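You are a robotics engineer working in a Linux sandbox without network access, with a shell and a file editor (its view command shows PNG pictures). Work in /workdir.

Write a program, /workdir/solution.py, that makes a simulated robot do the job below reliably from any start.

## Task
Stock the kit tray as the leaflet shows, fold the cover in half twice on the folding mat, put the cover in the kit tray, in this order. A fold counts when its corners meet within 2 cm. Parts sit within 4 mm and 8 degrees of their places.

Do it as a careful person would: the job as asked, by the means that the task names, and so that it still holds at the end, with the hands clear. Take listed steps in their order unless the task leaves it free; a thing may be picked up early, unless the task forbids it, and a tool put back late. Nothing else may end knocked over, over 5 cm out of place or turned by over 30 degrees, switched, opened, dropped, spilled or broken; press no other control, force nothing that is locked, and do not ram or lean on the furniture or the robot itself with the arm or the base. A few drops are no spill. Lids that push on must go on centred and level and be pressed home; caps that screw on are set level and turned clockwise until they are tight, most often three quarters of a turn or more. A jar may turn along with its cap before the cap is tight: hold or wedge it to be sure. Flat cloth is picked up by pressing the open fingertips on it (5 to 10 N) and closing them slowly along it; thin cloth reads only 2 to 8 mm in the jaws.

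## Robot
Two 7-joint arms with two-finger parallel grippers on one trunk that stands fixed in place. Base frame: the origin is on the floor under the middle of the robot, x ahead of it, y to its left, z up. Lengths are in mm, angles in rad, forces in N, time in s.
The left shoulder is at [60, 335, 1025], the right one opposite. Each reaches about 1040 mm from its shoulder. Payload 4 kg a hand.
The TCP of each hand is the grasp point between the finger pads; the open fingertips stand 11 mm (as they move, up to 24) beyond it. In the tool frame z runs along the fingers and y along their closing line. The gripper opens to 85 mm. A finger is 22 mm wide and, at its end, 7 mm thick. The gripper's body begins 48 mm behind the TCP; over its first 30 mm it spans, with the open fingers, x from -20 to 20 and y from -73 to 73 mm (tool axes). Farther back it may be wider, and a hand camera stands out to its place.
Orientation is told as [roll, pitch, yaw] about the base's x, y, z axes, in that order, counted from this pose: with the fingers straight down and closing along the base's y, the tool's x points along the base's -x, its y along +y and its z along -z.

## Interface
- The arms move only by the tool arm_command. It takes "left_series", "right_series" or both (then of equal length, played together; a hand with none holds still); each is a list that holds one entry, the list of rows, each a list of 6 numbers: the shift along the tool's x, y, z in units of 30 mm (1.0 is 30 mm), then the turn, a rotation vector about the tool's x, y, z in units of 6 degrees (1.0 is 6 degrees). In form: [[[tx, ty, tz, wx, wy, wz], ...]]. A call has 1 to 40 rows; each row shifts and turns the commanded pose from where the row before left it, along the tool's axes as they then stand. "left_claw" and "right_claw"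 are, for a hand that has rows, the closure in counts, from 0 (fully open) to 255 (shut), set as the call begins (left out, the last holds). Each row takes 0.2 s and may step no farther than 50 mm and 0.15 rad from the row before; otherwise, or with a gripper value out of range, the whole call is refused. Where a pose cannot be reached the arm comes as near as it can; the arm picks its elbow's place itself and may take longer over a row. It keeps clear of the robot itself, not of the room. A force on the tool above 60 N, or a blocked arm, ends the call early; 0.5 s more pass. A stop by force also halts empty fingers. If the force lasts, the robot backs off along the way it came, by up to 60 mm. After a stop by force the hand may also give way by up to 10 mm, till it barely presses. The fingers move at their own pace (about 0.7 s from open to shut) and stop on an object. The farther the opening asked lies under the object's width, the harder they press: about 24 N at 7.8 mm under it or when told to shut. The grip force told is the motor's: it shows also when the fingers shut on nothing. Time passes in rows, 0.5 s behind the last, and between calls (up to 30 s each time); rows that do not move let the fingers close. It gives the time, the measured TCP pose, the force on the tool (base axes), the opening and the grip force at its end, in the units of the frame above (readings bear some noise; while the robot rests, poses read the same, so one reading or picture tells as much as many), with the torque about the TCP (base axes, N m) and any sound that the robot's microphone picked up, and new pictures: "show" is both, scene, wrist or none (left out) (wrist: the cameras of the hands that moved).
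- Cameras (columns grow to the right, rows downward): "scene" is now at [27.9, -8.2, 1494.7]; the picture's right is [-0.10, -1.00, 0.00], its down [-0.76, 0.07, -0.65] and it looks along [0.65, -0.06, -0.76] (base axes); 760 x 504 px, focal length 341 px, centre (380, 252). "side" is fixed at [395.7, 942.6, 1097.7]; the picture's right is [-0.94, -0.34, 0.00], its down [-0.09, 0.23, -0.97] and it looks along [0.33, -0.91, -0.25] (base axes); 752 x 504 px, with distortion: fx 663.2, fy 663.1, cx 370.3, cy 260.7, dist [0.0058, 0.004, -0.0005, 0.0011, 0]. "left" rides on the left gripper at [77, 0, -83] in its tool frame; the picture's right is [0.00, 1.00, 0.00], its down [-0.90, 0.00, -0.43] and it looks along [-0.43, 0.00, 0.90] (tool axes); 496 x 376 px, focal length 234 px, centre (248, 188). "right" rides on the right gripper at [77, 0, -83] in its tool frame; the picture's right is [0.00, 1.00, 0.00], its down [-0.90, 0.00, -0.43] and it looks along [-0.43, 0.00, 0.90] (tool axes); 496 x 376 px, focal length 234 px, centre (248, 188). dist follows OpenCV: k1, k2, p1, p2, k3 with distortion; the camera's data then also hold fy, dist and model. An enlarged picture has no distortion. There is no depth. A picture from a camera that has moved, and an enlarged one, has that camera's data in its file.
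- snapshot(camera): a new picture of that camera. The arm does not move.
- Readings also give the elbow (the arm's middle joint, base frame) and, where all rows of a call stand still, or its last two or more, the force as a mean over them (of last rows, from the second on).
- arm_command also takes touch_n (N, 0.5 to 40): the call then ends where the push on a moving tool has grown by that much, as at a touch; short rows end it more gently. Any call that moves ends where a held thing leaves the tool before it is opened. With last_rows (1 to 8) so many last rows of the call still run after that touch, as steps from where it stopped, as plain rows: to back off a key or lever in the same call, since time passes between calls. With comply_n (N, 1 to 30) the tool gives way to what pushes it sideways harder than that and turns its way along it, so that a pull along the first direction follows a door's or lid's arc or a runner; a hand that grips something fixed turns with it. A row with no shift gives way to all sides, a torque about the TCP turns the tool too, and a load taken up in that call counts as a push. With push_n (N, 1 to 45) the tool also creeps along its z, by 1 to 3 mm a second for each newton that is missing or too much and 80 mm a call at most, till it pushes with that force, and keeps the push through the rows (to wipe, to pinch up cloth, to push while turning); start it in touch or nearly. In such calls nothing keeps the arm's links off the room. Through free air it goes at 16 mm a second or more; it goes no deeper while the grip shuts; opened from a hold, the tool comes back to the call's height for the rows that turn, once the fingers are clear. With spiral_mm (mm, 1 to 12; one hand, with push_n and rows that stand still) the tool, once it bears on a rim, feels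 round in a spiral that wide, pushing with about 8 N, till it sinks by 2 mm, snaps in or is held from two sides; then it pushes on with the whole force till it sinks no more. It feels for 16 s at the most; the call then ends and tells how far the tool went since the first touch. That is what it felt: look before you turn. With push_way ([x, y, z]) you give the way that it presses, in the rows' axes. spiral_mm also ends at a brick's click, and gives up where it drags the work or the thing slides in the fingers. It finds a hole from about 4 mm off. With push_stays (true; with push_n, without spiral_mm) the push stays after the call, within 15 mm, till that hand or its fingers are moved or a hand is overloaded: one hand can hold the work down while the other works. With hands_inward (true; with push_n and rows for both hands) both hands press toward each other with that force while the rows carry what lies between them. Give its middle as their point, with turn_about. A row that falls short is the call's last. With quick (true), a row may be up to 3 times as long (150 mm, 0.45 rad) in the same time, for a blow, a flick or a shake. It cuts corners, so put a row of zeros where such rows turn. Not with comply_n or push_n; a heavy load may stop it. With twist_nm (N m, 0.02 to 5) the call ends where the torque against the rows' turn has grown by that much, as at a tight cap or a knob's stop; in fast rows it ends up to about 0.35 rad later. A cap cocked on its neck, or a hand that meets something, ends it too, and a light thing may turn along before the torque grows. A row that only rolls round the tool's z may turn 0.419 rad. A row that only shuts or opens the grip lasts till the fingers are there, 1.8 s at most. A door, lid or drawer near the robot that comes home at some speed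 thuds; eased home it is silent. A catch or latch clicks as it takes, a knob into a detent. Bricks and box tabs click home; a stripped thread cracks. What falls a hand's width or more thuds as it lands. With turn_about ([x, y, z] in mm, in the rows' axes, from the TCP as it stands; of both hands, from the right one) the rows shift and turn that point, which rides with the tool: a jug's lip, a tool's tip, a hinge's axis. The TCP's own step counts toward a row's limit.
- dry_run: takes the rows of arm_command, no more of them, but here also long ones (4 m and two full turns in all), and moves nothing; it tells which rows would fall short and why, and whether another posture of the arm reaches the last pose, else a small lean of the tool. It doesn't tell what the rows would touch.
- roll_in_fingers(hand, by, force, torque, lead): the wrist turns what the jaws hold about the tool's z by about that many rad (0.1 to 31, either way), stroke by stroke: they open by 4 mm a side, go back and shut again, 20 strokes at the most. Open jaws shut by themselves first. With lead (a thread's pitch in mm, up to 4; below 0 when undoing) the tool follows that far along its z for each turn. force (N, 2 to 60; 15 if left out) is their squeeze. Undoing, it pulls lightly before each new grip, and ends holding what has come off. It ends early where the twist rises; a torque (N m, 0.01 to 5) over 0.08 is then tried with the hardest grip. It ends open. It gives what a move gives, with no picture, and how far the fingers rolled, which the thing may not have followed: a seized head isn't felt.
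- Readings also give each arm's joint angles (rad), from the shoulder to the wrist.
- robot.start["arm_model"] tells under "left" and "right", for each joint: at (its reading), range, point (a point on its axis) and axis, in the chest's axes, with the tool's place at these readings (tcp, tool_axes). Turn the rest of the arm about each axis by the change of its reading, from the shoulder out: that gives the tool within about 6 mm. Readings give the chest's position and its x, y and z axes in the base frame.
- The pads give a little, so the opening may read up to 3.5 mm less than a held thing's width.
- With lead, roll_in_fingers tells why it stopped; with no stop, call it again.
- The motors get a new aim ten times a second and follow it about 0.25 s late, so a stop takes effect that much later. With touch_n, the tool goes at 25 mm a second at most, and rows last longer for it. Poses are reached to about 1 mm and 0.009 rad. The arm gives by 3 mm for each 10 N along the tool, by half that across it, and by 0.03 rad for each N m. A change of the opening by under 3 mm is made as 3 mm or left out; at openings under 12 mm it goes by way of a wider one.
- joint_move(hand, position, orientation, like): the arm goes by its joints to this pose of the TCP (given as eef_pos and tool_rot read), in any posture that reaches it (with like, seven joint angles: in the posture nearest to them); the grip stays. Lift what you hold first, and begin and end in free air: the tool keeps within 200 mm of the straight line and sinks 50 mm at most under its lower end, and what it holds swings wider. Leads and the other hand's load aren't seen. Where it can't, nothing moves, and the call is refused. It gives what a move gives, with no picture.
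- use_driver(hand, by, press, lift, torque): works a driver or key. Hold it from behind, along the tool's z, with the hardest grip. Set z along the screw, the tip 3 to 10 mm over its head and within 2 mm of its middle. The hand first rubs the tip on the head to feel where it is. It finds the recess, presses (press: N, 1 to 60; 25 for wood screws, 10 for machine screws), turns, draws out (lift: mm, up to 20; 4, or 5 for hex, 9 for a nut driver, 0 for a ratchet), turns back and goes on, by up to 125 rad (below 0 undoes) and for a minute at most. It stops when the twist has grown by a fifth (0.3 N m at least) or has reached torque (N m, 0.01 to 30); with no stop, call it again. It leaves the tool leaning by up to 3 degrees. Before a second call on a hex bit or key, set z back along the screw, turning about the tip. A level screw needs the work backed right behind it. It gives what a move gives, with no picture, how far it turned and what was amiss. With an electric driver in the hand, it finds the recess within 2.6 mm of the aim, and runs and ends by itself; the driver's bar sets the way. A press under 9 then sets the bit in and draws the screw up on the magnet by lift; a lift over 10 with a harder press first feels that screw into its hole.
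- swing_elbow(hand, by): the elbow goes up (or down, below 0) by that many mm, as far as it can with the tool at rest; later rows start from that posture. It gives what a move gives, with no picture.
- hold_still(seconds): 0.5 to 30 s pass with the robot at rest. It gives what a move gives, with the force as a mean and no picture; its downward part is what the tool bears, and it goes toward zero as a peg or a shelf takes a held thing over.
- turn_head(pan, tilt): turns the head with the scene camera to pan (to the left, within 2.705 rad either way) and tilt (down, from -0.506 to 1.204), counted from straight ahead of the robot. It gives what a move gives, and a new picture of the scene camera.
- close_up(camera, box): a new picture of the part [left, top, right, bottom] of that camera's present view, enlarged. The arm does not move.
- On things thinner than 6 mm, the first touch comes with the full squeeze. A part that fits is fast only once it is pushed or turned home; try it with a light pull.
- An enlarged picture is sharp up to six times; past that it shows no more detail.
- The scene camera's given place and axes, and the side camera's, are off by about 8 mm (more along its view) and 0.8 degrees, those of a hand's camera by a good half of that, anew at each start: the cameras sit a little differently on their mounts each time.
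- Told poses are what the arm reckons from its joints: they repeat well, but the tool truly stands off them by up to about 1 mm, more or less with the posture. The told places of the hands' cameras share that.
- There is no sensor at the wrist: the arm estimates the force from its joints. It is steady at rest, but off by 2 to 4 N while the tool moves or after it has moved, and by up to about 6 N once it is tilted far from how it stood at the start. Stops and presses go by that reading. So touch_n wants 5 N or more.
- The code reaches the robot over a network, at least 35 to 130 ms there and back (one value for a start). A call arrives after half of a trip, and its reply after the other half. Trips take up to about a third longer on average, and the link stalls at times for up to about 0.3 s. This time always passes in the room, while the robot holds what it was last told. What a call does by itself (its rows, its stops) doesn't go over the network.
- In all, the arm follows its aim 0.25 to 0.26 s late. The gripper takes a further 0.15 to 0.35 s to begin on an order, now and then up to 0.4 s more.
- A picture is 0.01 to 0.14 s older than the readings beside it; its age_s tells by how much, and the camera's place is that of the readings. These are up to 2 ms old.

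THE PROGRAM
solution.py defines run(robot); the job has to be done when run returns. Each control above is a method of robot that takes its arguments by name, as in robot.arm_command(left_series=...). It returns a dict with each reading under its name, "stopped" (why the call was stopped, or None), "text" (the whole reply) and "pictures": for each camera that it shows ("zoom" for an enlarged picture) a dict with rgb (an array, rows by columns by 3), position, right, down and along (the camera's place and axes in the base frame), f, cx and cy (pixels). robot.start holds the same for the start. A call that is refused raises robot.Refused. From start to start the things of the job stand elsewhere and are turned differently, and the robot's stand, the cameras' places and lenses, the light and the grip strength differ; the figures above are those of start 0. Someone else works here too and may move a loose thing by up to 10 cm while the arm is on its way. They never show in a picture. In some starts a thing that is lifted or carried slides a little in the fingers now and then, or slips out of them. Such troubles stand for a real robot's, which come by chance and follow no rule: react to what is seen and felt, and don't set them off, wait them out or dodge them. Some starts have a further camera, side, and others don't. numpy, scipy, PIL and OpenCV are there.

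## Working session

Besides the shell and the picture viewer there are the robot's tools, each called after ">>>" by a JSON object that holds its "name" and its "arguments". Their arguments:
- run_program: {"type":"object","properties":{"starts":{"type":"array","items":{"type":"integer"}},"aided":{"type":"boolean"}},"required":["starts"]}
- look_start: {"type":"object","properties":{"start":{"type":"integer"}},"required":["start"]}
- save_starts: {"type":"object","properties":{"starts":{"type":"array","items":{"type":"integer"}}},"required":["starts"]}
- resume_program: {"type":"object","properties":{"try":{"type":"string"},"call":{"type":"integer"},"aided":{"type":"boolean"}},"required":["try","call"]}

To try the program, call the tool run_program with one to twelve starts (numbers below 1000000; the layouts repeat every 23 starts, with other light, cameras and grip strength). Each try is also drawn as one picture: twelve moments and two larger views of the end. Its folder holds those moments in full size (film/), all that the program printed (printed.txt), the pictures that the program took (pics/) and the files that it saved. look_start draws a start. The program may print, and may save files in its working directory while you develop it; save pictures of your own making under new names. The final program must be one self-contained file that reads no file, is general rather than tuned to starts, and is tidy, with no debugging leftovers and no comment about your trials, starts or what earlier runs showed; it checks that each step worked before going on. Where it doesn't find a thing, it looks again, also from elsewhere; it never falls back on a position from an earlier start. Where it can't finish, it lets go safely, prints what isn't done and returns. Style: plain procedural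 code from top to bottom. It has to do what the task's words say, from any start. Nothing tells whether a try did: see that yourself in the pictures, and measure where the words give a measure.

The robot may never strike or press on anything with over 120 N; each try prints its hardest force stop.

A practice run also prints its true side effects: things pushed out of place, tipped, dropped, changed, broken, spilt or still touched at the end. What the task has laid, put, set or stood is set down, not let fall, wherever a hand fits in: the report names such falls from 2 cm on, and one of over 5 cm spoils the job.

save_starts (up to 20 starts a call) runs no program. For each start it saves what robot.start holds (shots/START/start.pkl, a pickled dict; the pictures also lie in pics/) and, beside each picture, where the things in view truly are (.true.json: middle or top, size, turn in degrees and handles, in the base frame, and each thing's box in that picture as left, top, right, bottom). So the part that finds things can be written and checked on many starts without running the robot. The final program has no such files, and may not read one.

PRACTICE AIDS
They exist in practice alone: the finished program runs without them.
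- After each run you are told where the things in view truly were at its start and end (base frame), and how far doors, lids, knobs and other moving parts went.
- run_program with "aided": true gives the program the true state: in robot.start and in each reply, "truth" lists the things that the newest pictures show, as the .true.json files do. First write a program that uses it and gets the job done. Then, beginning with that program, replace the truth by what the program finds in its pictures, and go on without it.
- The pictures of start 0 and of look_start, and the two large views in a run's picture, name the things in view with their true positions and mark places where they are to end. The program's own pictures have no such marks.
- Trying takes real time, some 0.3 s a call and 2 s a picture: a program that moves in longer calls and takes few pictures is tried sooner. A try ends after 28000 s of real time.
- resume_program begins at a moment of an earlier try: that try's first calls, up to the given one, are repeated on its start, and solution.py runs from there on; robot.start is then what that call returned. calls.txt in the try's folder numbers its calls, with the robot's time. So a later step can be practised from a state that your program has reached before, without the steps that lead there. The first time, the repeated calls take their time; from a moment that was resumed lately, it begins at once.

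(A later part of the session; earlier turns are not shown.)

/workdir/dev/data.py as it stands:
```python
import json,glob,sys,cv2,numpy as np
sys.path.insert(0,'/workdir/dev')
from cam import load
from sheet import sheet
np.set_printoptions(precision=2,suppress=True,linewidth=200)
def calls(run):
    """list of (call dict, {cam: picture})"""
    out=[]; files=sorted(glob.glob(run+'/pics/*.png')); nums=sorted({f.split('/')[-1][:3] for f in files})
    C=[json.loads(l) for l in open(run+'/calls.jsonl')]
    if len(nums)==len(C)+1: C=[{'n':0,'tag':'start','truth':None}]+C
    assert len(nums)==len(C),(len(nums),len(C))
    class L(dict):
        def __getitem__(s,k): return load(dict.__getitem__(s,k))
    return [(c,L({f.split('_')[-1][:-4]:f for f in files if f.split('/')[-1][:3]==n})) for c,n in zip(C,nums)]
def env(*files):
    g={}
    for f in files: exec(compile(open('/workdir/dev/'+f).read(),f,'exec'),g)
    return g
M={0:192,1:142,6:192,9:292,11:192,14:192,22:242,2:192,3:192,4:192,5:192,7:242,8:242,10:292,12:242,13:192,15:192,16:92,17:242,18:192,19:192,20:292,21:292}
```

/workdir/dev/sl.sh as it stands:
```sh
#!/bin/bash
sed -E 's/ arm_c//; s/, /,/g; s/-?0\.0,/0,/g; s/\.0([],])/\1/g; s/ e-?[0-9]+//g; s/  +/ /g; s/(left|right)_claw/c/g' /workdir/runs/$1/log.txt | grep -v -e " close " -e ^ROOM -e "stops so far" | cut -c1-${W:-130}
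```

```bash
cd /workdir; cat dev/rescue.py
```

```text
def label_is_upright(pictures, middle, frame):
    """Whether the large word on the box's sides stands over the small print, counted along the frame's z."""
    face, heights, white = lattice((-28, -19), (28.1, 19.1), 1.0), np.arange(-19, 20), 1e-9 + np.zeros(39)
    for picture, side in ((picture, side) for picture in pictures for side in (-1, 1)):
        facing = side * frame[:, 0] @ unit(picture["position"] - middle)
        rgb = colours_at(picture, middle + side * PARTS["box"][0] / 2 * frame[:, 0] + face @ frame[:, 1:].T)
        if facing > 0.3 and is_red(rgb).mean() > 0.4:
            redness = tint(rgb, 0, 1)
            white += facing * np.clip(np.percentile(redness, 70) - redness - 0.05, 0, 1).mean(0)
    LOG('label', np.int32(white / white.max() * 9))
    return np.convolve(white, np.ones(11), "same").argmax() > 19


def known_parts():
    """Kind and middle of each part that is known to stand on the table or in the tray."""
    return ([(kind, at_level(frame, room["table"] + PARTS[kind][1] / 2)) for kind, frame in room["parts"]]
            + [(kind, at_level(place_in_tray(y), room["table"] + TRAY_FLOOR + foot + PARTS[kind][1] / 2)) for kind, y, foot in room["stocked"]])


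def block(frame, size, height):
    corners = local_to_base(frame, (lattice((0, 0), (2, 2), 1).reshape(-1, 2) - 0.5) * size)
    return np.r_[at_level(corners, room["table"]), at_level(corners, room["table"] + height)]


def blacked(picture, solids):
    """The picture with the solids that these sets of points span painted black."""
    rgb = picture["rgb"].copy()
    for points in solids:
        cv2.fillConvexPoly(rgb, pixel_hull(picture, points), (0, 0, 0))
    return dict(picture, rgb=rgb)


def showing_only(picture, kind):
    """The picture without the things that have the colour of this kind of part, but are known to be something else."""
    hidden = [middle + solid(name, (-2, -1)) for name, middle in known_parts() if name != "box"] * (kind in ("coil", "reel"))
    hidden += [block(room["mat"], MAT_SIZE + 8, 40)] * (kind != "box") + [block(room["tray"], TRAY_SIZE + 6, TRAY_RIM + 1)] * (kind == "reel")
    ground = on_level(picture, lattice((0, 0), picture["rgb"].shape[:2], 1)[..., ::-1], room["table"])
    on_table = (ground[..., 0] > room["mat"][0] - MAT_SIZE[0] / 2 - 12) & (ground[..., 1] > room["wall"] + 7)
    return blacked(dict(picture, rgb=picture["rgb"] * (on_table | (kind == "box"))[..., None]), hidden)


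def fit_fallen(pictures, kind, near):
    """Middle and axes of a part, however it lies, from its outlines in the pictures, or None."""
    def misses(state, frame):
        points = state[:3] + solid(kind, (2, 2.5) if kind == "spool" else (0, 0)) @ (turn(state[3:]) @ frame).T
        overlaps = np.concatenate([hull_misses(picture, outline, points) for picture, outline in seen])
        return np.r_[np.minimum(overlaps, 0.4 * overlaps), state[3:]]

    colour, pictures = dict(spool=is_thread, coil=is_webbing, reel=is_pale, box=is_red)[kind], [showing_only(picture, kind) for picture in pictures]
    if near is None:
        grid = lattice((room["tray"][0] - 290, room["wall"]), room["tray"][:2] + (150, 290), 3.0)
        votes = sum(colour(plan_view(picture, grid, room["table"] + 25)) for picture in pictures)
        near = grid[peak(cv2.GaussianBlur(np.float32(votes) ** 2, (0, 0), 3))]
    seen = [(picture, body_outline(picture, colour, block(np.r_[near[:2], 0], 110, 60))) for picture in pictures]
    seen = [(picture, outline) for picture, outline in seen
            if outline is not None and outline.min() > 1 and (outline.max(0) < np.array(picture["rgb"].shape[1::-1]) - 2).all()]
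    if len(seen) < 2:
        return None
    start = np.r_[np.median([on_level(picture, outline.mean(0), room["table"] + 25) for picture, outline in seen], axis=0), 0, 0, 0]
    frames = [turn(UP * yaw) @ turn(tip) for yaw in np.arange(4) * np.pi / 4 for tip in np.pi / 2 * np.diag([1, 1, 0])]
    fit, frame = min(((least_squares(misses, start, args=(frame,), loss="cauchy", f_scale=1.5, x_scale=[1] * 3 + [0.03] * 3, max_nfev=30), frame)
                      for frame in frames), key=lambda entry: entry[0].cost)
    LOG('fallen fit', len(seen), np.percentile(np.abs(fit.fun), [50, 80]))
    middle, frame = fit.x[:3], turn(fit.x[3:]) @ frame
    if np.median(np.abs(fit.fun)) > 1.6 or not 0 < middle[2] - room["table"] < 90:
        return None
    upright = label_is_upright(pictures, middle, frame) if kind == "box" else frame[2, 2] > 0
    return middle, frame if upright else frame * [1, -1, -1]


def find_stray_reel(pictures):
    """Middle and axes of a reel in the tray, which only its hole tells from the pale floor, or None."""
    grid, levels = lattice(room["tray"][:2] - 190, room["tray"][:2] + 190, 2.0), room["table"] + np.arange(26, 80, 4)
    scores = np.array([np.sort([round_scores(picture, "reel", grid, level, 0) for picture in pictures], axis=0)[:-1].sum(0) for level in levels])
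    tops = [middle + UP * PARTS[kind][1] / 2 for kind, middle in known_parts()]
    while scores.max() > 0.7:
        level, row, column = peak(scores)
        top = at_level(grid[row, column], levels[level])
        holes = [hole_in(picture, top) for picture in pictures if all(norm(project(picture, top) - project(picture, other)) > 12 for other in tops)]
        LOG('stray', top, round(scores.max(), 2), [hole and np.round(hole[1:], 1).tolist() for hole in holes])
        if sum(hole is not None and abs(hole[1] - HOLE) + abs(hole[2] - HOLE) < 1.6 for hole in holes) > 1:
            return top - UP * PARTS["reel"][1] / 2, np.eye(3)
        scores[:, np.linalg.norm(grid - top[:2], axis=-1) < 12] = 0
    return None


def find_fallen(pictures, kind, near=None):
    """A part that is not among the known ones, looked for around the place, or on all the table about the tray."""
    return fit_fallen(pictures, kind, near) or (find_stray_reel(pictures) if kind == "reel" else None)


def pitched(place, yaw, lean):
    return np.r_[place, yaw, -lean * heading(yaw)]


def ways_to_grip(kind, frame):
    """For each level line that the jaws can close along: yaw, width, and the axis to be stood upright or level."""
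    width, height, _ = PARTS[kind]
    if kind == "box":
        lines = [(frame[:, 0], width, 2), (frame[:, 1], BOX_LENGTH, 2), (frame[:, 2], height, 0)]
    elif abs(frame[2, 2]) < 0.97:
        lines = [(unit(np.cross(UP, frame[:, 2])), width, 2)]
    else:
        lines = [(np.r_[heading(angle), 0], width, 2) for angle in np.arange(12) * np.pi / 12]
    return [(yaw, width, axis) for line, width, axis in lines if abs(line[2]) < 0.6
            for yaw in bearing(line) + np.pi * np.arange(-3.5, 1) if -6 < yaw < 0]


def plan_rescue(kind, middle, frame):
    """Grip, opening, width and the lean at which the part is then put down: upright if that can be done at once."""
    best = np.inf, None
    for yaw, width, axis in ways_to_grip(kind, frame):
        tilt = np.arctan2(frame[:2, axis] @ heading(yaw), frame[2, axis])
        for lean, along, depth, spare in product((0, 0.3, -0.3, -0.6, -0.75, 0.8, 0.95), (0, -9, 9, -18, 18), (6, 0, -6), (18, 9)):
            if abs(along) > 9 * (kind in ("spool", "box")) * (1 + (abs(lean) < 0.4)):
                continue
            jaws = min(width + spare, 85)
            pose = pitched(middle + np.r_[along * heading(yaw), -depth], yaw, lean)
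            pose[:3] -= (tip_length(width) - 8) * axes(pose)[:, 2]
            for quarters in range(-2, 3):
                last = lean - tilt + quarters * np.pi / 2
                askew = (abs(quarters) if kind == "box" else quarters % 2) if axis == 2 else 1.2
                cost = (20 * askew + 3 * abs(lean) + 3 * abs(last) + 0.3 * abs(along) + 0.4 * (6 - depth) - 0.3 * spare
                        + 0.5 * abs(yaw + 2.6) + 2 * CHANCE.random())
                if -0.85 < last < 1 and cost < best[0] and within_reach("right", pose) and within_reach("right", shifted(pose, z=90)):
                    cost += 10 * max(4 - min(clearance(pose, gap, room["parts"]) for gap in (jaws, width)), 0)
                    best = min(best, (cost, (pose, jaws, width, last)), key=lambda entry: entry[0])
    LOG('rescue plan', best, best[1] and clearance(best[1][0], best[1][1], room['parts']))
    return best[1]


def free_spots():
    return local_to_base(room["tray"], [(-225, y) for y in range(-160, 240, 30)] + [(x, 215) for x in (-160, -120, -60)])


def rescue(robot, kind, middle):
    """Take up a part that has fallen, from wherever it lies, and put it on a free spot, turned toward upright."""
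    views = []
    for x, y, lean in ((-110, 0, 0.3), (-20, -45, 0.1), (-20, 45, 0.1), (20, 0, -0.1)):
        pose = pitched(at_level((middle[0] + x, max(middle[1] + y, room["wall"] + 110)), room["table"] + 170), -np.pi, lean)
        move(robot, {"right": pose}, rest=2, grip={"right": 85})
        views.append(snap(robot, "right"))
    found = find_fallen(views, kind, middle)
    LOG('fallen', kind, found and (found[0], found[1][:, 2]), [(t['centre'], t['yaw'], t['tilt']) for t in _D['all'] or [] if t['name'].endswith(kind)])
    plan = found and plan_rescue(kind, *found)
    if not plan or not approach(robot, plan[0], plan[1]):
        return
    (middle, frame), (pose, jaws, width, lean) = found, plan
    move(robot, {"right": pose}, step=8, touch_n=7)
    stay(robot, ["right"], 4, grip={"right": 0})
    if abs(opening("right") - width) < 10:
        place, tool = measured("right")
        put_down(robot, kind, tool.T @ (middle - place) * [1, 0, 1], tool.T @ frame, lean)
    stay(robot, ["right"], 3, grip={"right": min(max(opening("right") + 10, jaws * (opening("right") < 5)), 85)})
    rise(robot, 170)


def put_down(robot, kind, middle, frame, lean):
    """Lower a held part, whose middle and axes are given in the tool's, onto the best free spot."""
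    options = []
    for spot, yaw in product(free_spots(), -np.pi / 6 * np.arange(1, 12)):
        pose = pitched(at_level(spot, room["table"]), yaw, lean)
        lie = axes(pose) @ frame
        pose[:3] += UP * (solid(kind) @ lie[2]).max() - axes(pose) @ middle
        handy = lie[:2, 2] @ (-0.4, 0.9)
        if within_reach("right", pose) and within_reach("right", shifted(pose, z=90)):
            space = min([norm(spot - other[:2]) for _, other in room["parts"]] + [110])
            options.append((space / 4 + 3 * min(clearance(pose, opening("right") + 10, room["parts"]), 8) - abs(yaw - here("right")[3])
                            - norm(spot - here("right")[:2]) / 60 + 12 * (handy if kind == "box" else abs(handy)), pose))
    pose = max(options, key=lambda option: option[0])[1]
    high = room["table"] + 135
    lifted = shifted(here("right"), z=max(high - here("right")[2], 30))
    route = [lifted, shifted(lifted, y=max(0, room["wall"] + 150 - lifted[1])), shifted(pose, z=high - pose[2]), shifted(pose, z=18)]
    if move(robot, {"right": route}, step=28, rest=1):
        move(robot, {"right": shifted(pose, z=-14)}, step=4, touch_n=6)


def sits_in_place(robot, kind, y, foot):
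    """Look at a part that has been let go in the tray."""
    place, level = place_in_tray(y), room["table"] + TRAY_FLOOR + foot + PARTS[kind][1]
    move(robot, {"right": over_tray(PEG_ROW - 60, y, 170, -np.pi, 0.1)}, rest=2, grip={"right": 85})
    picture = snap(robot, "right")
    if kind == "box":
        found = find_box([picture], level)
        LOG('C sits', kind, None if found is None else found - place)
        return found is not None and norm(found[:2] - place[:2]) < 8 and abs(wrap(found[2] - place[2], np.pi)) < 0.15
    ring = at_level(place[:2] + (PARTS[kind][0] / 2 - 6) * heading(np.arange(36) * np.pi / 18).T, level)
    hole = hole_in(picture, at_level(place, level))
    LOG('C sits', kind, foot, (is_webbing if kind == "coil" else is_pale)(colours_at(picture, ring[None])).mean(), hole and (hole[0][:2] - place[:2], np.array(hole[1:])))
    return (is_webbing if kind == "coil" else is_pale)(colours_at(picture, ring[None])).mean() > 0.6


def is_missing(kind):
    return sum(part[0] == kind for part in room["parts"] + room["stocked"]) < sum(step[0] == kind for step in KIT)


def empty_hand(robot):
    """Put down the part that the right hand still holds, if any, and lift the hand clear."""
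    stay(robot, ["right"], 2)
    held = room["held"]
    if held and opening("right") > 15:
        put_down(robot, held["kind"], held["top"] - held["axes"][:, 2] * PARTS[held["kind"]][1] / 2, held["axes"], held["lean"])
        let_go(robot)
    room["held"] = None
    rise(robot, 150)


def stock_tray(robot):
    for kind, y, foot in KIT:
        for attempt in range(9):
            TAG(kind, y, foot, attempt)
            if stock_part(robot, kind, y, foot):
                let_go(robot)
                if sits_in_place(robot, kind, y, foot):
                    room["stocked"].append((kind, y, foot))
                    break
            empty_hand(robot)
            views = look_again(robot, 300 - 50 * (attempt % 2))
            for _ in range(3):
                fallen = is_missing(kind) and find_fallen(views, kind)
                if not fallen:
                    break
                rescue(robot, kind, fallen[0])
                views = look_again(robot, 300)
        else:
            raise RuntimeError("the %s could not be put into the tray" % kind)


def begin(robot):
    note(robot.start)
    room.update(arm_model=robot.start["arm_model"], wall=-560.0, stocked=[], held=None,
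                error={camera: np.zeros(6) for camera in CAMERAS}, gain={camera: np.ones(3) for camera in CAMERAS})
```

```bash
cd /workdir; cat dev/sp.sh; grep -E "^(== |share|width|tips|quad|no reach|C flat|C again|C not)" runs/053_start126/log.txt | cut -c1-200 | sed -n '7,200p'
```

```text
for d in /workdir/runs/$1_*; do r=$(basename $d); echo; echo "--- $r"; W=250 /workdir/dev/sl.sh $r | sed -n '/== spread 0/,$p' | grep -E "^(quad|width|no reach|edge.*None| !|C (${2:-flat}))" | grep -v 'changed by as much' | sed -E 's/array//g; s/\.[0-9]+( ?[],])/\1/g; s/width ([0-9]+).*/w\1/; s/^quad .*ragged ([0-9]+).*/r\1/; s/#([0-9]+) [0-9.]+ [0-9.]+/#\1/' | cut -c1-130 | awk '/^C/{print; next}{printf "%s ", $0}'; done; echo
== box -108.0 0.0 0
== spread 0
quad [[697, 159], [817, 248], [714, 383], [492, 368]] [-198.97 -244.73 -125.43 -120.77] ragged 50.7
share 0.24 3
width 505.91513528460894
== spread 1
quad [[617, 200], [910, -83], [872, 476], [853, 489]] [  60.64  147.2  -324.69  -41.53] ragged 38.8
share 0.56 0
tips [([878, -40], 0.9), ([894, 457], 1.6), ([859, 487], 1.1), ([625, 195], 1.7)] best 3.2 [array([859.05, 487.62]), array([625.21, 195.95])]
width 365.37244377103815
== spread 2
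quad [[519, -53], [877, -38], [856, 358], [511, 360]] [ 11.22 -16.8   -3.35   0.03] ragged 19.3
C flat #258 35.6 36.0 [[519, 363, 743], [524, -55, 743], [876, -41, 750], [851, 344, 745]] [332, 352, 385, 418, 515, 539]
== fold 1
C again
== spread 0
quad [[558, -43], [849, -53], [861, 355], [523, 361]] [-57.44  -4.3  -10.19  -7.32] ragged 14.7
share 0.89 1
tips [([571, -59], 0.3), ([846, -56], 0.5), ([868, 354], 1.2), ([530, 353], 0.2)] best 1.2 [array([530.47, 353.77]), array([571.68, -59.33])]
== spread 1
quad [[677, 61], [734, 49], [858, 255], [592, 379]] [-290.09 -173.51  -54.89  -84.56] ragged 68.4
share 0.32 4
== spread 2
quad [[637, 68], [827, 80], [665, 384], [598, 330]] [-157.74  -69.93 -261.46 -149.26] ragged 52.7
share 0.24 7
== spread 3
quad [[633, 83], [790, 18], [697, 391], [596, 331]] [-177.49  -29.56 -230.24 -163.55] ragged 60.6
share 0.24 10
== spread 4
quad [[596, 58], [694, 40], [770, 464], [593, 310]] [-248.4    16.9  -113.23 -161.66] ragged 101.1
share 0.23 13
== spread 5
quad [[422, 307], [703, 141], [770, 371], [425, 324]] [ -21.88 -174.76    0.06 -396.26] ragged 40.5
share 0.28 16
== spread 6
quad [[422, 302], [726, 132], [766, 386], [424, 317]] [   1.16 -156.84    1.13 -399.2 ] ragged 45.3
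share 0.30 19
== spread 7
quad [[416, 265], [741, 181], [804, 403], [424, 315]] [ -11.81 -183.51   41.52 -362.9 ] ragged 53.5
share 0.30 22
== spread 8
quad [[536, 281], [631, 41], [741, 211], [694, 419]] [ -89.8  -211.66 -134.36 -204.47] ragged 29.2
share 0.29 25
== spread 9
quad [[627, 39], [792, 95], [692, 359], [637, 365]] [-173.05 -130.88 -292.67  -87.34] ragged 56.6
share 0.20 28
== spread 10
quad [[560, 202], [709, 141], [693, 362], [650, 370]] [-187.31 -193.3  -304.3  -223.24] ragged 32.2
share 0.13 31
== spread 11
quad [[557, 202], [709, 142], [692, 362], [650, 369]] [-185.14 -193.91 -305.37 -223.16] ragged 32.2
share 0.13 34
== spread 12
quad [[614, -7], [784, 156], [663, 377], [599, 314]] [-111.69 -162.02 -258.51  -91.72] ragged 58.0
share 0.24 37
== spread 13
quad [[515, 172], [675, 51], [730, 131], [687, 347]] [-147.47 -316.76 -128.29 -169.3 ] ragged 37.4
share 0.23 40
== spread 14
quad [[607, 66], [851, 24], [671, 360], [645, 374]] [-100.26  -32.56 -318.81 -103.45] ragged 71.9
share 0.27 43
== spread 15
quad [[704, -9], [778, 55], [693, 382], [584, 323]] [-249.39  -75.4  -223.64  -59.88] ragged 37.7
share 0.23 46
== spread 16
quad [[595, 36], [755, 35], [690, 361], [619, 356]] [-188.56  -82.02 -277.48  -92.56] ragged 34.2
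share 0.25 49
== spread 17
quad [[595, -8], [754, 52], [680, 369], [603, 349]] [-177.69  -88.15 -268.32  -56.54] ragged 64.2
share 0.26 52
C not done the cover could not be spread out
```

```bash
cd /workdir; W=210 dev/sl.sh 053_start126 | awk '/^== fold 1/{f=1} f' | grep -v "^ cover" | head -110
```

```text
== fold 1
#259 391.0 14 c=147 c=147 |l [683.2,337.1,922.9] r[0,0,1.59] F[-0.1,0.9,0.3] w35.6 |r [696,-24.8,922.3] r[0,0,1.59] F[-0.9,-0.3,-0.5] w36.0
C along [685.35 323.52] 0.02 [-169.5 177.5]
C along [697.22 -9.82] 0.02 [-174. 182.5]
#262 392.8 5 c=147 |l [688.6,337.7,772.7] r[0,0,1.59] F[0.1,0.7,0.4] w35.6
#263 394.8 7 push_n=8.4 |l [688.8,337.6,766.1] r[0,0,1.59] F[-2.8,0,9.2] w36.4
#264 396.8 4 push_n=8.4 c=255 |l [689.2,337.5,767.3] r[0,0,1.59] F[-2.8,0.3,8.9] w6.1
#265 398.4 5 c=147 |r [701.7,-23,772.9] r[0,0,1.59] F[-1,-0.5,1.5] w36.0
#266 400.4 7 push_n=9.5 |r [702.3,-23.2,766] r[0,0,1.59] F[-3.4,-3.5,9] w36.4
#267 403.6 4 push_n=9.5 c=255 |r [703.3,-21.3,767.2] r[0,0,1.6] F[-1.9,-0.9,10.2] w2.5
#268 405.1 11 |l [688.5,337.7,841.4] r[0,0,1.59] F[-0.2,0.6,0] w0.0 |r [701.6,-23.2,836.8] r[-0.02,-0.01,1.59] F[-1.6,-0.1,-1.5] w2.5
 ! stopped in row 5 (left hand): the held thing left the tool; the commanded pose is now the measured one
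C again
#269 406.9 3 c=147 |l [688.7,337.7,841.8] r[0,0,1.59] F[-0.1,0.7,0.1] w36.0
#270 407.9 2 |l [688.1,337.2,885] r[0,0,1.59] F[0.6,1,-1] w36.0
#271 411.6 12 |l [430.6,599.7,1001] r[0,0,3.14] F[-0.2,-0.3,0.6] w36.0
#272 413.2 3 c=147 |r [701.7,-23,836.4] r[-0.02,-0.01,1.59] F[0,-0.9,1] w36.4
#273 414.2 2 |r [701.5,-22.7,887.2] r[-0.04,-0.02,1.59] F[0,-0.5,-0.1] w36.4
#274 417.3 12 |r [429.3,-300.8,1000.8] r[0,0,-3.14] F[-0.5,-1.8,1.3] w36.4
#275 419.7 9 c=0 |r [690.1,-247.7,1068.1] r[0,0.3,-3.14] F[-1.9,-0.4,-0.4] w85.0
== spread 0
#277 422.6 7 c=147 c=147 |l [430,599.9,999.6] r[0,0,3.14] F[0.3,0.3,-0.7] w36.0 |r [430.1,-300,999.8] r[0,0,-3.14] F[-2.7,-1.6,0.6] w36.4
quad [[558,-43],[849,-53],[861,355],[523,361]] [-57.44 -4.3 -10.19 -7.32] ragged 14.7
share 0.89 1
C quad [[558,-43],[849,-53],[861,355],[523,361]] [116.56 -4.3 163.81 -7.32] ragged 14.7
C quad [[558,-43],[849,-53],[861,355],[523,361]] [116.56 202.7 163.81 199.68] ragged 14.7
tips [([571,-59],0.3),([846,-56],0.5),([868,354],1.2),([530,353],0.2)] best 1.2 [array([530.47,353.77]),array([571.68,-59.33])]
#279 426.0 13 c=147 c=147 |l [541,341.5,854.9] r[0,0,1.67] F[-0.8,2.1,0] w36.0 |r [579.9,-45.5,855.1] r[0,0,1.67] F[-0.2,-1.1,-0.4] w36.4
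edge left [530.47 353.77] [530.47 353.77]
#281 427.3 3 |l [540.7,340.8,770.5] r[0,0,1.67] F[0.5,0.4,-0.4] w36.0
#282 429.2 7 push_n=7.6 |l [542,341.3,765.7] r[-0.01,0,1.67] F[0.5,1.5,7] w36.4
#283 431.2 4 push_n=7.6 c=255 |l [550.1,340.8,768.2] r[-0.03,0,1.67] F[11.4,1.9,7.4] w2.5
edge right [571.68 -59.33] [564.68 -56.33]
#285 433.3 3 |r [572.2,-42.8,772.3] r[0,0,1.67] F[-1.3,0.7,-0.7] w36.4
#286 435.3 7 push_n=7.3 |r [574.6,-42.5,765.7] r[-0.01,0,1.67] F[-1.7,-1,6.3] w37.1
#287 437.3 4 push_n=7.3 c=255 |r [576.4,-41.7,767.4] r[-0.01,0,1.67] F[0.6,-0.2,6.4] w2.5
#288 438.8 13 |l [548.8,333.3,918.2] r[0.02,0,1.66] F[0.6,0.5,-0.6] w0.0 |r [571.7,-29.2,919.5] r[-0.01,-0.01,1.65] F[-0.2,-2,1.2] w2.5
 ! stopped in row 5 (left hand): the held thing left the tool; the commanded pose is now the measured one
#289 440.4 3 c=147 |l [549.2,333,918.7] r[0.02,0,1.66] F[-0.3,0,-0.2] w36.0
#290 441.1 1 |l [548.4,332.9,918.2] r[0,0,1.66] F[0.9,1.8,0] w36.0
#291 444.9 12 |l [429.8,599.4,999.2] r[0,0,3.14] F[-0.6,-0.2,0.4] w36.0
#292 450.1 22 |r [661.8,217.7,794.4] r[-0.27,-0.21,1.68] F[-0.7,1.4,1.2] w2.2
#293 452.4 3 c=147 |r [661.4,219,794.1] r[-0.27,-0.21,1.68] F[0.3,-1.7,0.8] w36.0
#294 453.6 3 |r [660.3,217.7,885] r[-0.3,-0.23,1.68] F[-2.8,-1.1,-1.4] w36.0
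#295 457.8 14 |r [431,-299.7,997.7] r[0,0.01,-3.14] F[-0.9,-1.3,0.6] w36.0
== spread 1
#296 459.4 1 c=147 c=147 |l [429.5,600.5,999.1] r[0,0,-3.14] F[0.9,1,-0.1] w36.0 |r [429.2,-299.9,999.9] r[0,0,3.14] F[-1.5,-1.9,1.5] w36.0
quad [[677,61],[734,49],[858,255],[592,379]] [-290.09 -173.51 -54.89 -84.56] ragged 68.4
share 0.32 4
C quad [[677,61],[734,49],[858,255],[592,379]] [-116.09 -173.51 119.11 -84.56] ragged 68.4
C quad [[677,61],[734,49],[858,255],[592,379]] [-116.09 33.49 119.11 122.44] ragged 68.4
#298 463.2 15 c=147 |l [605.7,110.8,854.8] r[0,0,1.63] F[0.3,1.6,0.4] w36.0
edge left [596.6 109.94] [591.6 109.94]
#300 464.5 3 |l [600.3,110.6,770.8] r[0,0,1.63] F[0.5,1,-0.9] w36.0
#301 466.5 7 push_n=7.1 |l [601.6,111.1,765.8] r[-0.01,0,1.63] F[-0.6,1,6.9] w36.4
#302 468.4 4 push_n=7.1 c=255 |l [604.3,111,767.1] r[-0.01,0,1.63] F[3.3,0,7.1] w1.4
#303 473.6 25 |l [686,18.9,1173.3] r[0.19,0.37,-3.08] F[1.6,7.8,-11.8] w1.4
 ! stopped in row 23 (left hand): the arm was blocked; the commanded pose is now the measured one
#304 474.9 3 c=147 |r [429.4,-300.2,999.9] r[0,0,3.14] F[-0.6,-0.9,0.5] w36.0
#305 475.6 1 |r [429.4,-300.2,999.9] r[0,0,3.14] F[-0.6,-1,0.6] w36.0
#306 476.4 1 |r [429.6,-300,1000] r[0.01,0,-3.14] F[-0.5,-0.4,1.5] w36.0
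#307 480.6 18 |l [675.2,209.6,800.6] r[0.03,0.01,-3.13] F[1.1,0.9,0.4] w1.4
#308 482.4 3 c=147 |l [674,209.6,799.8] r[0.03,0.01,-3.13] F[-0.5,2.4,1.3] w35.6
#309 483.6 3 |l [674.5,207.7,886] r[0,0,-3.11] F[-0.5,0.8,0.2] w35.6
#310 486.6 12 |l [429.2,599.8,1001.1] r[0,0,-3.14] F[-0.3,0.4,-0.4] w35.6
== spread 2
#311 487.4 1 c=147 c=147 |l [430.8,600.2,999] r[-0.01,0,3.14] F[0.6,0.9,0] w35.6 |r [430.5,-300.1,999.9] r[0,0,-3.14] F[-2.3,-1.4,0.3] w36.0
quad [[637,68],[827,80],[665,384],[598,330]] [-157.74 -69.93 -261.46 -149.26] ragged 52.7
share 0.24 7
C quad [[637,68],[827,80],[665,384],[598,330]] [ 16.26 -69.93 -87.46 -149.26] ragged 52.7
C quad [[637,68],[827,80],[665,384],[598,330]] [ 16.26 137.07 -87.46 57.74] ragged 52.7
#313 490.6 12 c=147 |l [589.4,279.7,856.2] r[0,0,1.92] F[0.4,0,-0.2] w35.6
edge left [580.98 277.83] [580.98 279.83]
#315 491.9 3 |l [589,283.3,771.4] r[0,0,1.92] F[-0.1,0.4,0] w35.6
#316 493.9 7 push_n=8.0 |l [591,284.3,765.5] r[-0.01,0,1.92] F[-0.3,1.6,7.6] w36.4
#317 495.9 4 push_n=8.0 c=255 |l [592.1,283.8,767.6] r[-0.01,0,1.92] F[2.5,2.1,8.6] w0.0
#318 497.1 3 c=147 |l [588.6,283.4,767.7] r[0,0,1.92] F[0.4,1.1,0] w36.0
#319 498.6 5 |l [590.2,281.4,855.6] r[0.01,0,1.92] F[-0.5,1.4,0.5] w36.0
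edge left [580.98 277.83] [575.98 280.83]
#321 500.1 3 |l [590.7,286.9,770.8] r[0,0,1.92] F[0,1,0.5] w36.0
#322 502.1 7 push_n=9.5 |l [593.3,287.8,765.1] r[-0.01,0,1.92] F[-1.6,1.9,9.8] w36.7
#323 508.3 4 push_n=9.5 c=255 |l [596.1,288.1,766.9] r[-0.02,0,1.92] F[3,4.5,11.2] w2.5
#324 509.9 22 |l [597.7,272.5,930.8] r[0,0.03,1.99] F[0,1.7,0.7] w0.0
 ! stopped in row 5 (left hand): the held thing left the tool; the commanded pose is now the measured one
#325 511.1 3 c=147 |r [430.6,-300.1,999.8] r[0,0,-3.14] F[-1,0.5,-1.3] w36.0
#326 511.9 1 |r [430.6,-300.1,999.8] r[0,0,-3.14] F[-1,0.4,-1.3] w36.0
#327 512.6 1 |r [430.6,-300.1,999.8] r[0,0,-3.14] F[-1,0.4,-1.3] w36.0
#328 514.5 3 c=147 |l [597.6,272.3,930.9] r[0,0.03,1.99] F[-0.6,1.1,1] w36.0
#329 515.2 1 |l [598.1,271.7,931.1] r[0,0,1.99] F[0.7,-0.1,0] w36.0
#330 518.4 9 |l [429.8,599.1,1000.9] r[0,0,3.14] F[0.3,0.6,-0.1] w36.0
== spread 3
#331 519.9 1 c=147 c=147 |l [429.4,601,999.8] r[0,0,3.14] F[0.3,0.4,-1] w36.0 |r [429.6,-300.2,999.8] r[0,0.01,3.14] F[-0.9,-0.6,-0.7] w36.0
quad [[633,83],[790,18],[697,391],[596,331]] [-177.49 -29.56 -230.24 -163.55] ragged 60.6
share 0.24 10
C quad [[633,83],[790,18],[697,391],[596,331]] [ -3.49 -29.56 -56.24 -163.55] ragged 60.6
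C quad [[633,83],[790,18],[697,391],[596,331]] [ -3.49 177.44 -56.24 43.45] ragged 60.6
#333 523.9 16 c=147 |l [629.7,92.1,854.6] r[0,0,2.04] F[0.1,0.6,-0.8] w36.0
edge left [620.17 87.85] [618.17 88.85]
#335 525.2 3 |l [626.4,93,771.2] r[0,0,2.03] F[-0.1,0.2,-0.4] w36.0
#336 527.2 7 push_n=7.6 |l [627.1,93.1,765.8] r[-0.01,0,2.03] F[-0.2,3.4,7.1] w36.4
#337 529.2 4 push_n=7.6 c=255 |l [630.4,94.5,767.2] r[-0.01,0.01,2.03] F[2.9,2,7.6] w2.2
#338 533.1 22 |l [669.9,47.8,1096.3] r[0.07,0.28,2.94] F[0.4,12,-9.8] w2.2
 ! stopped in row 17 (left hand): the arm was blocked; the commanded pose is now the measured one
#339 534.2 3 c=147 |r [429.4,-299.5,999.8] r[0,0.01,3.14] F[-1,-0.5,2] w36.0
#340 535.0 1 |r [429.7,-299.2,999.9] r[0,0,3.14] F[-1.1,-1.4,-0.1] w36.0
#341 535.8 1 |r [430.2,-300,1000] r[0,0,3.14] F[-1.1,-1.5,-0.3] w36.0
#342 539.9 17 |l [673.1,211.2,800.9] r[0.02,0.02,2.92] F[-0.2,-0.1,0.5] w2.2
#343 541.7 3 c=147 |l [672,210.9,800.8] r[0.02,0.02,2.92] F[-0.2,0.3,-0.1] w35.6
#344 542.9 3 |l [671.9,209.7,886.3] r[0,0,2.92] F[0.8,-0.2,-1.4] w36.0
#345 545.9 12 |l [428.9,599.3,1001.3] r[0,0,-3.14] F[0.4,0.9,-0.2] w36.0
```

```bash
cd /workdir; W=150 dev/sl.sh 053_start126 | awk '/^== spread 2/{f=1} f' | grep -E "^ cover|^==|blocked|left the tool" | awk '/^ cover/{l=$0; next} {if(l)print l; l=""; print}' | head -80; cat dev/t_pick.py
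```

```text
== spread 2
== fold 1
 cover [[530,364,743],[542,-53,743],[864,-47,744],[848,356,749]] 0.93 758.0
 ! stopped in row 5 (left hand): the held thing left the tool; the commanded pose is now the measured one
 cover [[530,355,743],[570,-60,743],[840,-59,746],[848,349,763]] 0.86 772.0
== spread 0
 cover [[549,357,743],[577,-54,743],[840,-59,746],[848,349,763]] 0.85 771.0
 ! stopped in row 5 (left hand): the held thing left the tool; the commanded pose is now the measured one
 cover [[600,273,743],[654,212,778],[591,109,745],[834,261,763]] 0.32 801.0
== spread 1
 cover [[600,273,743],[654,213,778],[604,107,743],[834,261,763]] 0.32 802.0
 ! stopped in row 23 (left hand): the arm was blocked; the commanded pose is now the measured one
 cover [[581,279,743],[618,87,758],[680,250,792],[678,158,744]] 0.23 797.0
== spread 2
 cover [[598,284,743],[618,87,758],[679,250,792],[678,158,744]] 0.23 797.0
 ! stopped in row 5 (left hand): the held thing left the tool; the commanded pose is now the measured one
 cover [[594,334,743],[618,87,758],[665,265,782],[677,159,744]] 0.24 797.0
== spread 3
 cover [[594,334,743],[630,94,760],[658,268,765],[677,158,744]] 0.23 796.0
 ! stopped in row 17 (left hand): the arm was blocked; the commanded pose is now the measured one
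 cover [[596,320,744],[674,193,796],[595,117,743],[675,164,747]] 0.22 796.0
== spread 4
 cover [[597,320,743],[675,192,796],[586,108,749],[675,164,747]] 0.22 796.0
 ! stopped in row 12 (left hand): the held thing left the tool; the commanded pose is now the measured one
 cover [[761,338,744],[637,205,748],[486,275,707],[628,213,756]] 0.28 799.0
== spread 5
 cover [[746,332,745],[638,205,748],[486,275,707],[628,213,756]] 0.28 798.0
 ! stopped in row 8 (left hand): the arm was blocked; the commanded pose is now the measured one
 cover [[761,373,743],[638,204,748],[486,275,707],[627,214,757]] 0.29 798.0
== spread 6
 cover [[751,364,742],[639,205,748],[486,275,707],[629,214,756]] 0.28 798.0
 ! stopped in row 5 (left hand): the held thing left the tool; the commanded pose is now the measured one
 cover [[747,358,743],[640,207,747],[486,275,707],[630,214,755]] 0.27 798.0
== spread 7
 cover [[747,358,743],[644,191,749],[486,275,706],[627,212,752]] 0.27 789.0
 ! stopped in row 14 (left hand): the arm was blocked; the commanded pose is now the measured one
 cover [[673,351,841],[681,117,989],[583,137,747],[644,219,756]] 0.19 1040.0
 ! stopped in row 5 (left hand): the arm was blocked; the commanded pose is now the measured one
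 cover [[678,437,743],[714,254,743],[610,157,744],[644,220,758]] 0.28 784.0
== spread 8
 cover [[678,437,743],[714,254,743],[605,156,743],[643,219,758]] 0.27 783.0
 ! stopped in row 19 (left hand): the arm was blocked; the commanded pose is now the measured one
 cover [[707,350,745],[757,90,743],[653,199,768],[680,165,743]] 0.19 799.0
== spread 9
 cover [[707,350,745],[750,93,743],[640,191,770],[680,165,743]] 0.18 799.0
 ! stopped in row 10 (left hand): the held thing left the tool; the commanded pose is now the measured one
 cover [[708,348,745],[665,177,743],[702,188,743],[627,174,743]] 0.15 821.0
== spread 10
== spread 11
 cover [[708,348,745],[670,175,742],[712,168,762],[627,174,743]] 0.15 826.0
 ! stopped in row 17 (left hand): the arm was blocked; the commanded pose is now the measured one
 cover [[698,316,745],[662,63,743],[709,234,753],[674,190,753]] 0.23 811.0
== spread 12
 cover [[698,316,746],[663,61,743],[701,231,760],[670,189,751]] 0.23 795.0
 ! stopped in row 11 (left hand): the arm was blocked; the commanded pose is now the measured one
 cover [[700,311,746],[665,63,743],[732,163,759],[632,151,810]] 0.15 918.0
 ! stopped in row 6 (left hand): the arm was blocked; the commanded pose is now the measured one
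 cover [[701,310,745],[665,63,745],[722,178,774],[588,184,743]] 0.24 796.0
== spread 13
 cover [[701,310,745],[665,62,745],[713,178,780],[588,183,743]] 0.24 785.0
 ! stopped in row 13 (left hand): the arm was blocked; the commanded pose is now the measured one
 cover [[704,307,745],[653,81,743],[719,50,854],[674,155,820]] 0.17 1017.0
 ! stopped in row 5 (left hand): the arm was blocked; the commanded pose is now the measured one
 cover [[704,305,745],[655,82,743],[748,81,746],[671,166,745]] 0.25 797.0
== spread 14
 cover [[704,305,745],[649,80,744],[742,77,746],[669,166,744]] 0.24 786.0
 ! stopped in row 15 (left hand): the arm was blocked; the commanded pose is now the measured one
 cover [[722,292,745],[661,45,898],[653,-1,924],[744,216,751]] 0.2 1056.0
 ! stopped in row 7 (left hand): the arm was blocked; the commanded pose is now the measured one
 cover [[722,292,745],[676,85,743],[689,31,743],[747,210,749]] 0.22 808.0
== spread 15
 cover [[722,292,745],[670,68,750],[689,31,743],[748,210,748]] 0.22 808.0
 ! stopped in row 12 (left hand): the arm was blocked; the commanded pose is now the measured one
 cover [[691,294,743],[687,54,982],[708,33,767],[746,210,750]] 0.19 992.0
 ! stopped in row 5 (left hand): the arm was blocked; the commanded pose is now the measured one
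 cover [[688,291,743],[657,85,756],[703,36,745],[746,210,750]] 0.23 796.0
== spread 16
 cover [[687,290,743],[656,85,756],[703,36,745],[746,210,750]] 0.24 795.0
 ! stopped in row 10 (left hand): the arm was blocked; the commanded pose is now the measured one
 cover [[635,262,775],[654,92,754],[702,36,745],[746,210,750]] 0.22 899.0
# usage: t_pick.py cols scale run:n:cam ...
from data import *
F=[];L=[];cache={}
for a in sys.argv[3:]:
    r,ns,cam=a.split(':')
    if r not in cache: cache[r]={c['n']:(c,p) for c,p in calls('/workdir/runs/'+r)}
    lo,hi=(map(int,ns.split('-')) if '-' in ns else (int(ns),int(ns)))
    for n in range(lo,hi+1):
        if n in cache[r]:
            c,p=cache[r][n]
            for k in p:
                if k[0] in cam: F.append(dict.__getitem__(p,k)); L.append('%s #%d %s %s'%(r[9:],n,k[0],c['tag']))
F=[cv2.imread(f) for f in F]; F=[cv2.resize(f,(500,int(500*f.shape[0]/f.shape[1])),interpolation=cv2.INTER_AREA) for f in F]
print(len(F)); sheet(F,'/tmp/a.png',int(sys.argv[1]),float(sys.argv[2]),labels=L)
```

```bash
cd /workdir/dev; cat t_flat.py allenv.py t_strip2.py; ls -la /tmp/flat.pkl; nproc
```

```text
# dataset: wrist pictures before the first fold with hang mismatch
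from data import *
import re,pickle
from t_view import room_of
def pts(l): return np.array(eval(re.search(r'\[\[.*?\]\]',l).group(0)),float)
D=[]
for pat in sys.argv[1:]:
  for d in sorted(glob.glob('/workdir/runs/%s*'%pat)):
    L=open(d+'/log.txt').read().split('\n'); C={c['n']:(c,p) for c,p in calls(d)}; R=room_of(d)
    for i,l in enumerate(L):
        if l.startswith('C flat'):
            n=int(re.search(r'#(\d+)',l)[1]); o=pts(l); c=o.mean(0)
            idx=[int(np.argmax((o-c)[:,:2]@w)) for w in ((-1,-1),(1,-1),(1,1),(-1,1))]
            e=dict(run=d[14:].replace('_start','/'),room=R,flat=o[idx],scene=C[n][1]['zoom'],idx=idx,pin={},al=[]); cur=o[idx]
            for k in range(i+1,len(L)):
                s=L[k]
                if s.startswith(('== spread','C packet')):
                    if s.startswith('C packet'): e['packet']=pts(s)[idx]; m=int(re.search(r'#(\d+)',s)[1]); e['packet_pic']=C[m][1]['zoom']
                    break
                if s.startswith('C along') and 'None' not in s: v=re.findall(r'\[(.*?)\]',s); e['al'].append((np.array(v[0].split(),float),float(s.split(']')[1].split('[')[0]),np.array(v[1].split(),float)))
                if s.startswith('      cover'): cur=pts(s)[idx]
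                if s.startswith('#') and 'push_n' in s and 'claw=255' in s and 'strip' not in e:
                    e['pin']['left' if '|l' in s else 'right']=np.array(eval(re.search(r'\|. (\[.*?\])',s)[1])); e['pinched']=pts(L[k+1])[idx] if L[k+1].startswith('      cover') else cur
                if s.startswith('      cover') and 'hang' not in e and pts(s)[:,2].min()>750 and len(e['pin'])==2: e['hang']=cur
                if s.startswith('C strip'):
                    e['strip']=pts(s)[idx]; m=int(re.search(r'#(\d+)',s)[1]); e['strip_pic']=C[m][1]['zoom']
                    for q in range(m+1,m+5):
                        if q in C and 'left' in C[q][1]: e['strip_left']=C[q][1]['left']; break
            if 'hang' in e and 'strip' in e:
                for q in range(n+1,n+6):
                    if q in C:
                        for h in C[q][1]:
                            if h in('left','right') and h not in e: e[h]=C[q][1][h]
                D.append(e)
pickle.dump(D,open('/tmp/flat.pkl','wb'))
for e in D:
    h=e['hang'];p=e['pinched'];s=e['strip']
    pre=lambda n,f,q:(p[f,0]-q[0])-(q[0]-p[n,0])
    ov=lambda c:(489-c[0])+max(0,741-c[2])*0.9
    pk=e.get('packet')
    print(e['run'],'hang L%+3d R%+3d'%(h[3,2]-h[2,2],h[0,2]-h[1,2]),'pinched L%+3d R%+3d'%(pre(3,2,e['pin']['left']),pre(0,1,e['pin']['right'])),'strip overhang NL%3d FL%3d NR%3d FR%3d'%(ov(s[3]),ov(s[2]),ov(s[0]),ov(s[1])),'shear L%+3d R%+3d'%(s[2,1]-s[3,1],s[1,1]-s[0,1]), '' if pk is None else ' pac '+' '.join('%d,%d,%d'%tuple(q-pk[0]) for q in pk[1:])+' low %d'%np.linalg.norm(pk[:3,None]-pk[:3],axis=-1).max())
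from data import *
from t_view import room_of
G=env(*'head.py motion.py dbg.py vision.py survey.py stock.py rescue.py cloth.py fold.py'.split())
G['LOG']=lambda *a: print('   ',*a) if G.get('VERB') else None
globals().update({k:v for k,v in G.items() if not k.startswith('__') and k not in('M','C','P')})
from allenv import *
import pickle
D=pickle.load(open('/tmp/flat.pkl','rb'))
def top_short(picture, place):
    grid = lattice(place - (25, 18), place + (50, 18), 0.4)[::-1].transpose(1, 0, 2)
    view = plan_view(picture, grid, mat_top() + 1.5)
    return 0.4 * np.median(np.argmin(is_cover(view), axis=1) - first_lines(view))
out=[]
for e in D:
    G['room'].clear(); G['room'].update(e['room']); room=G['room']
    pic=developed('scene',e['strip_pic']); s=e['strip']; h=e['hang']
    low, high = room["mat"][:2] - MAT_SIZE / 2 - 40, room["mat"][:2] + MAT_SIZE / 2 + 70
    o=cover_outline(pic,low,high); c=corners_of(o); pk=e.get('packet')
    ov=lambda c:(489-c[0])+max(0,741-c[2])*0.9
    for side,(k,a,b,sg) in enumerate(((0,0,1,1),(3,3,2,-1))):
        d=top_short(pic,c[k]+(0,32*sg))
        out.append((d,'%s %s short %4.1f width %3.0f | hang %+3d strip N-F %+3d'%(e['run'],'RL'[side],d,sides_of(c)[2*side],h[a,2]-h[b,2],ov(s[a])-ov(s[b]))+(' pac F-N %d,%d,%d'%tuple(pk[b]-pk[a]) if pk is not None else '')))
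for d,l in sorted(out)[::-1][:45]: print(l)
print()
for d,l in sorted(out,key=lambda o:-float(o[1].split('width')[1].split()[0]))[:12]: print(l)
-rw-r--r-- 1 agent agent 269586696 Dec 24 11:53 /tmp/flat.pkl
2
```

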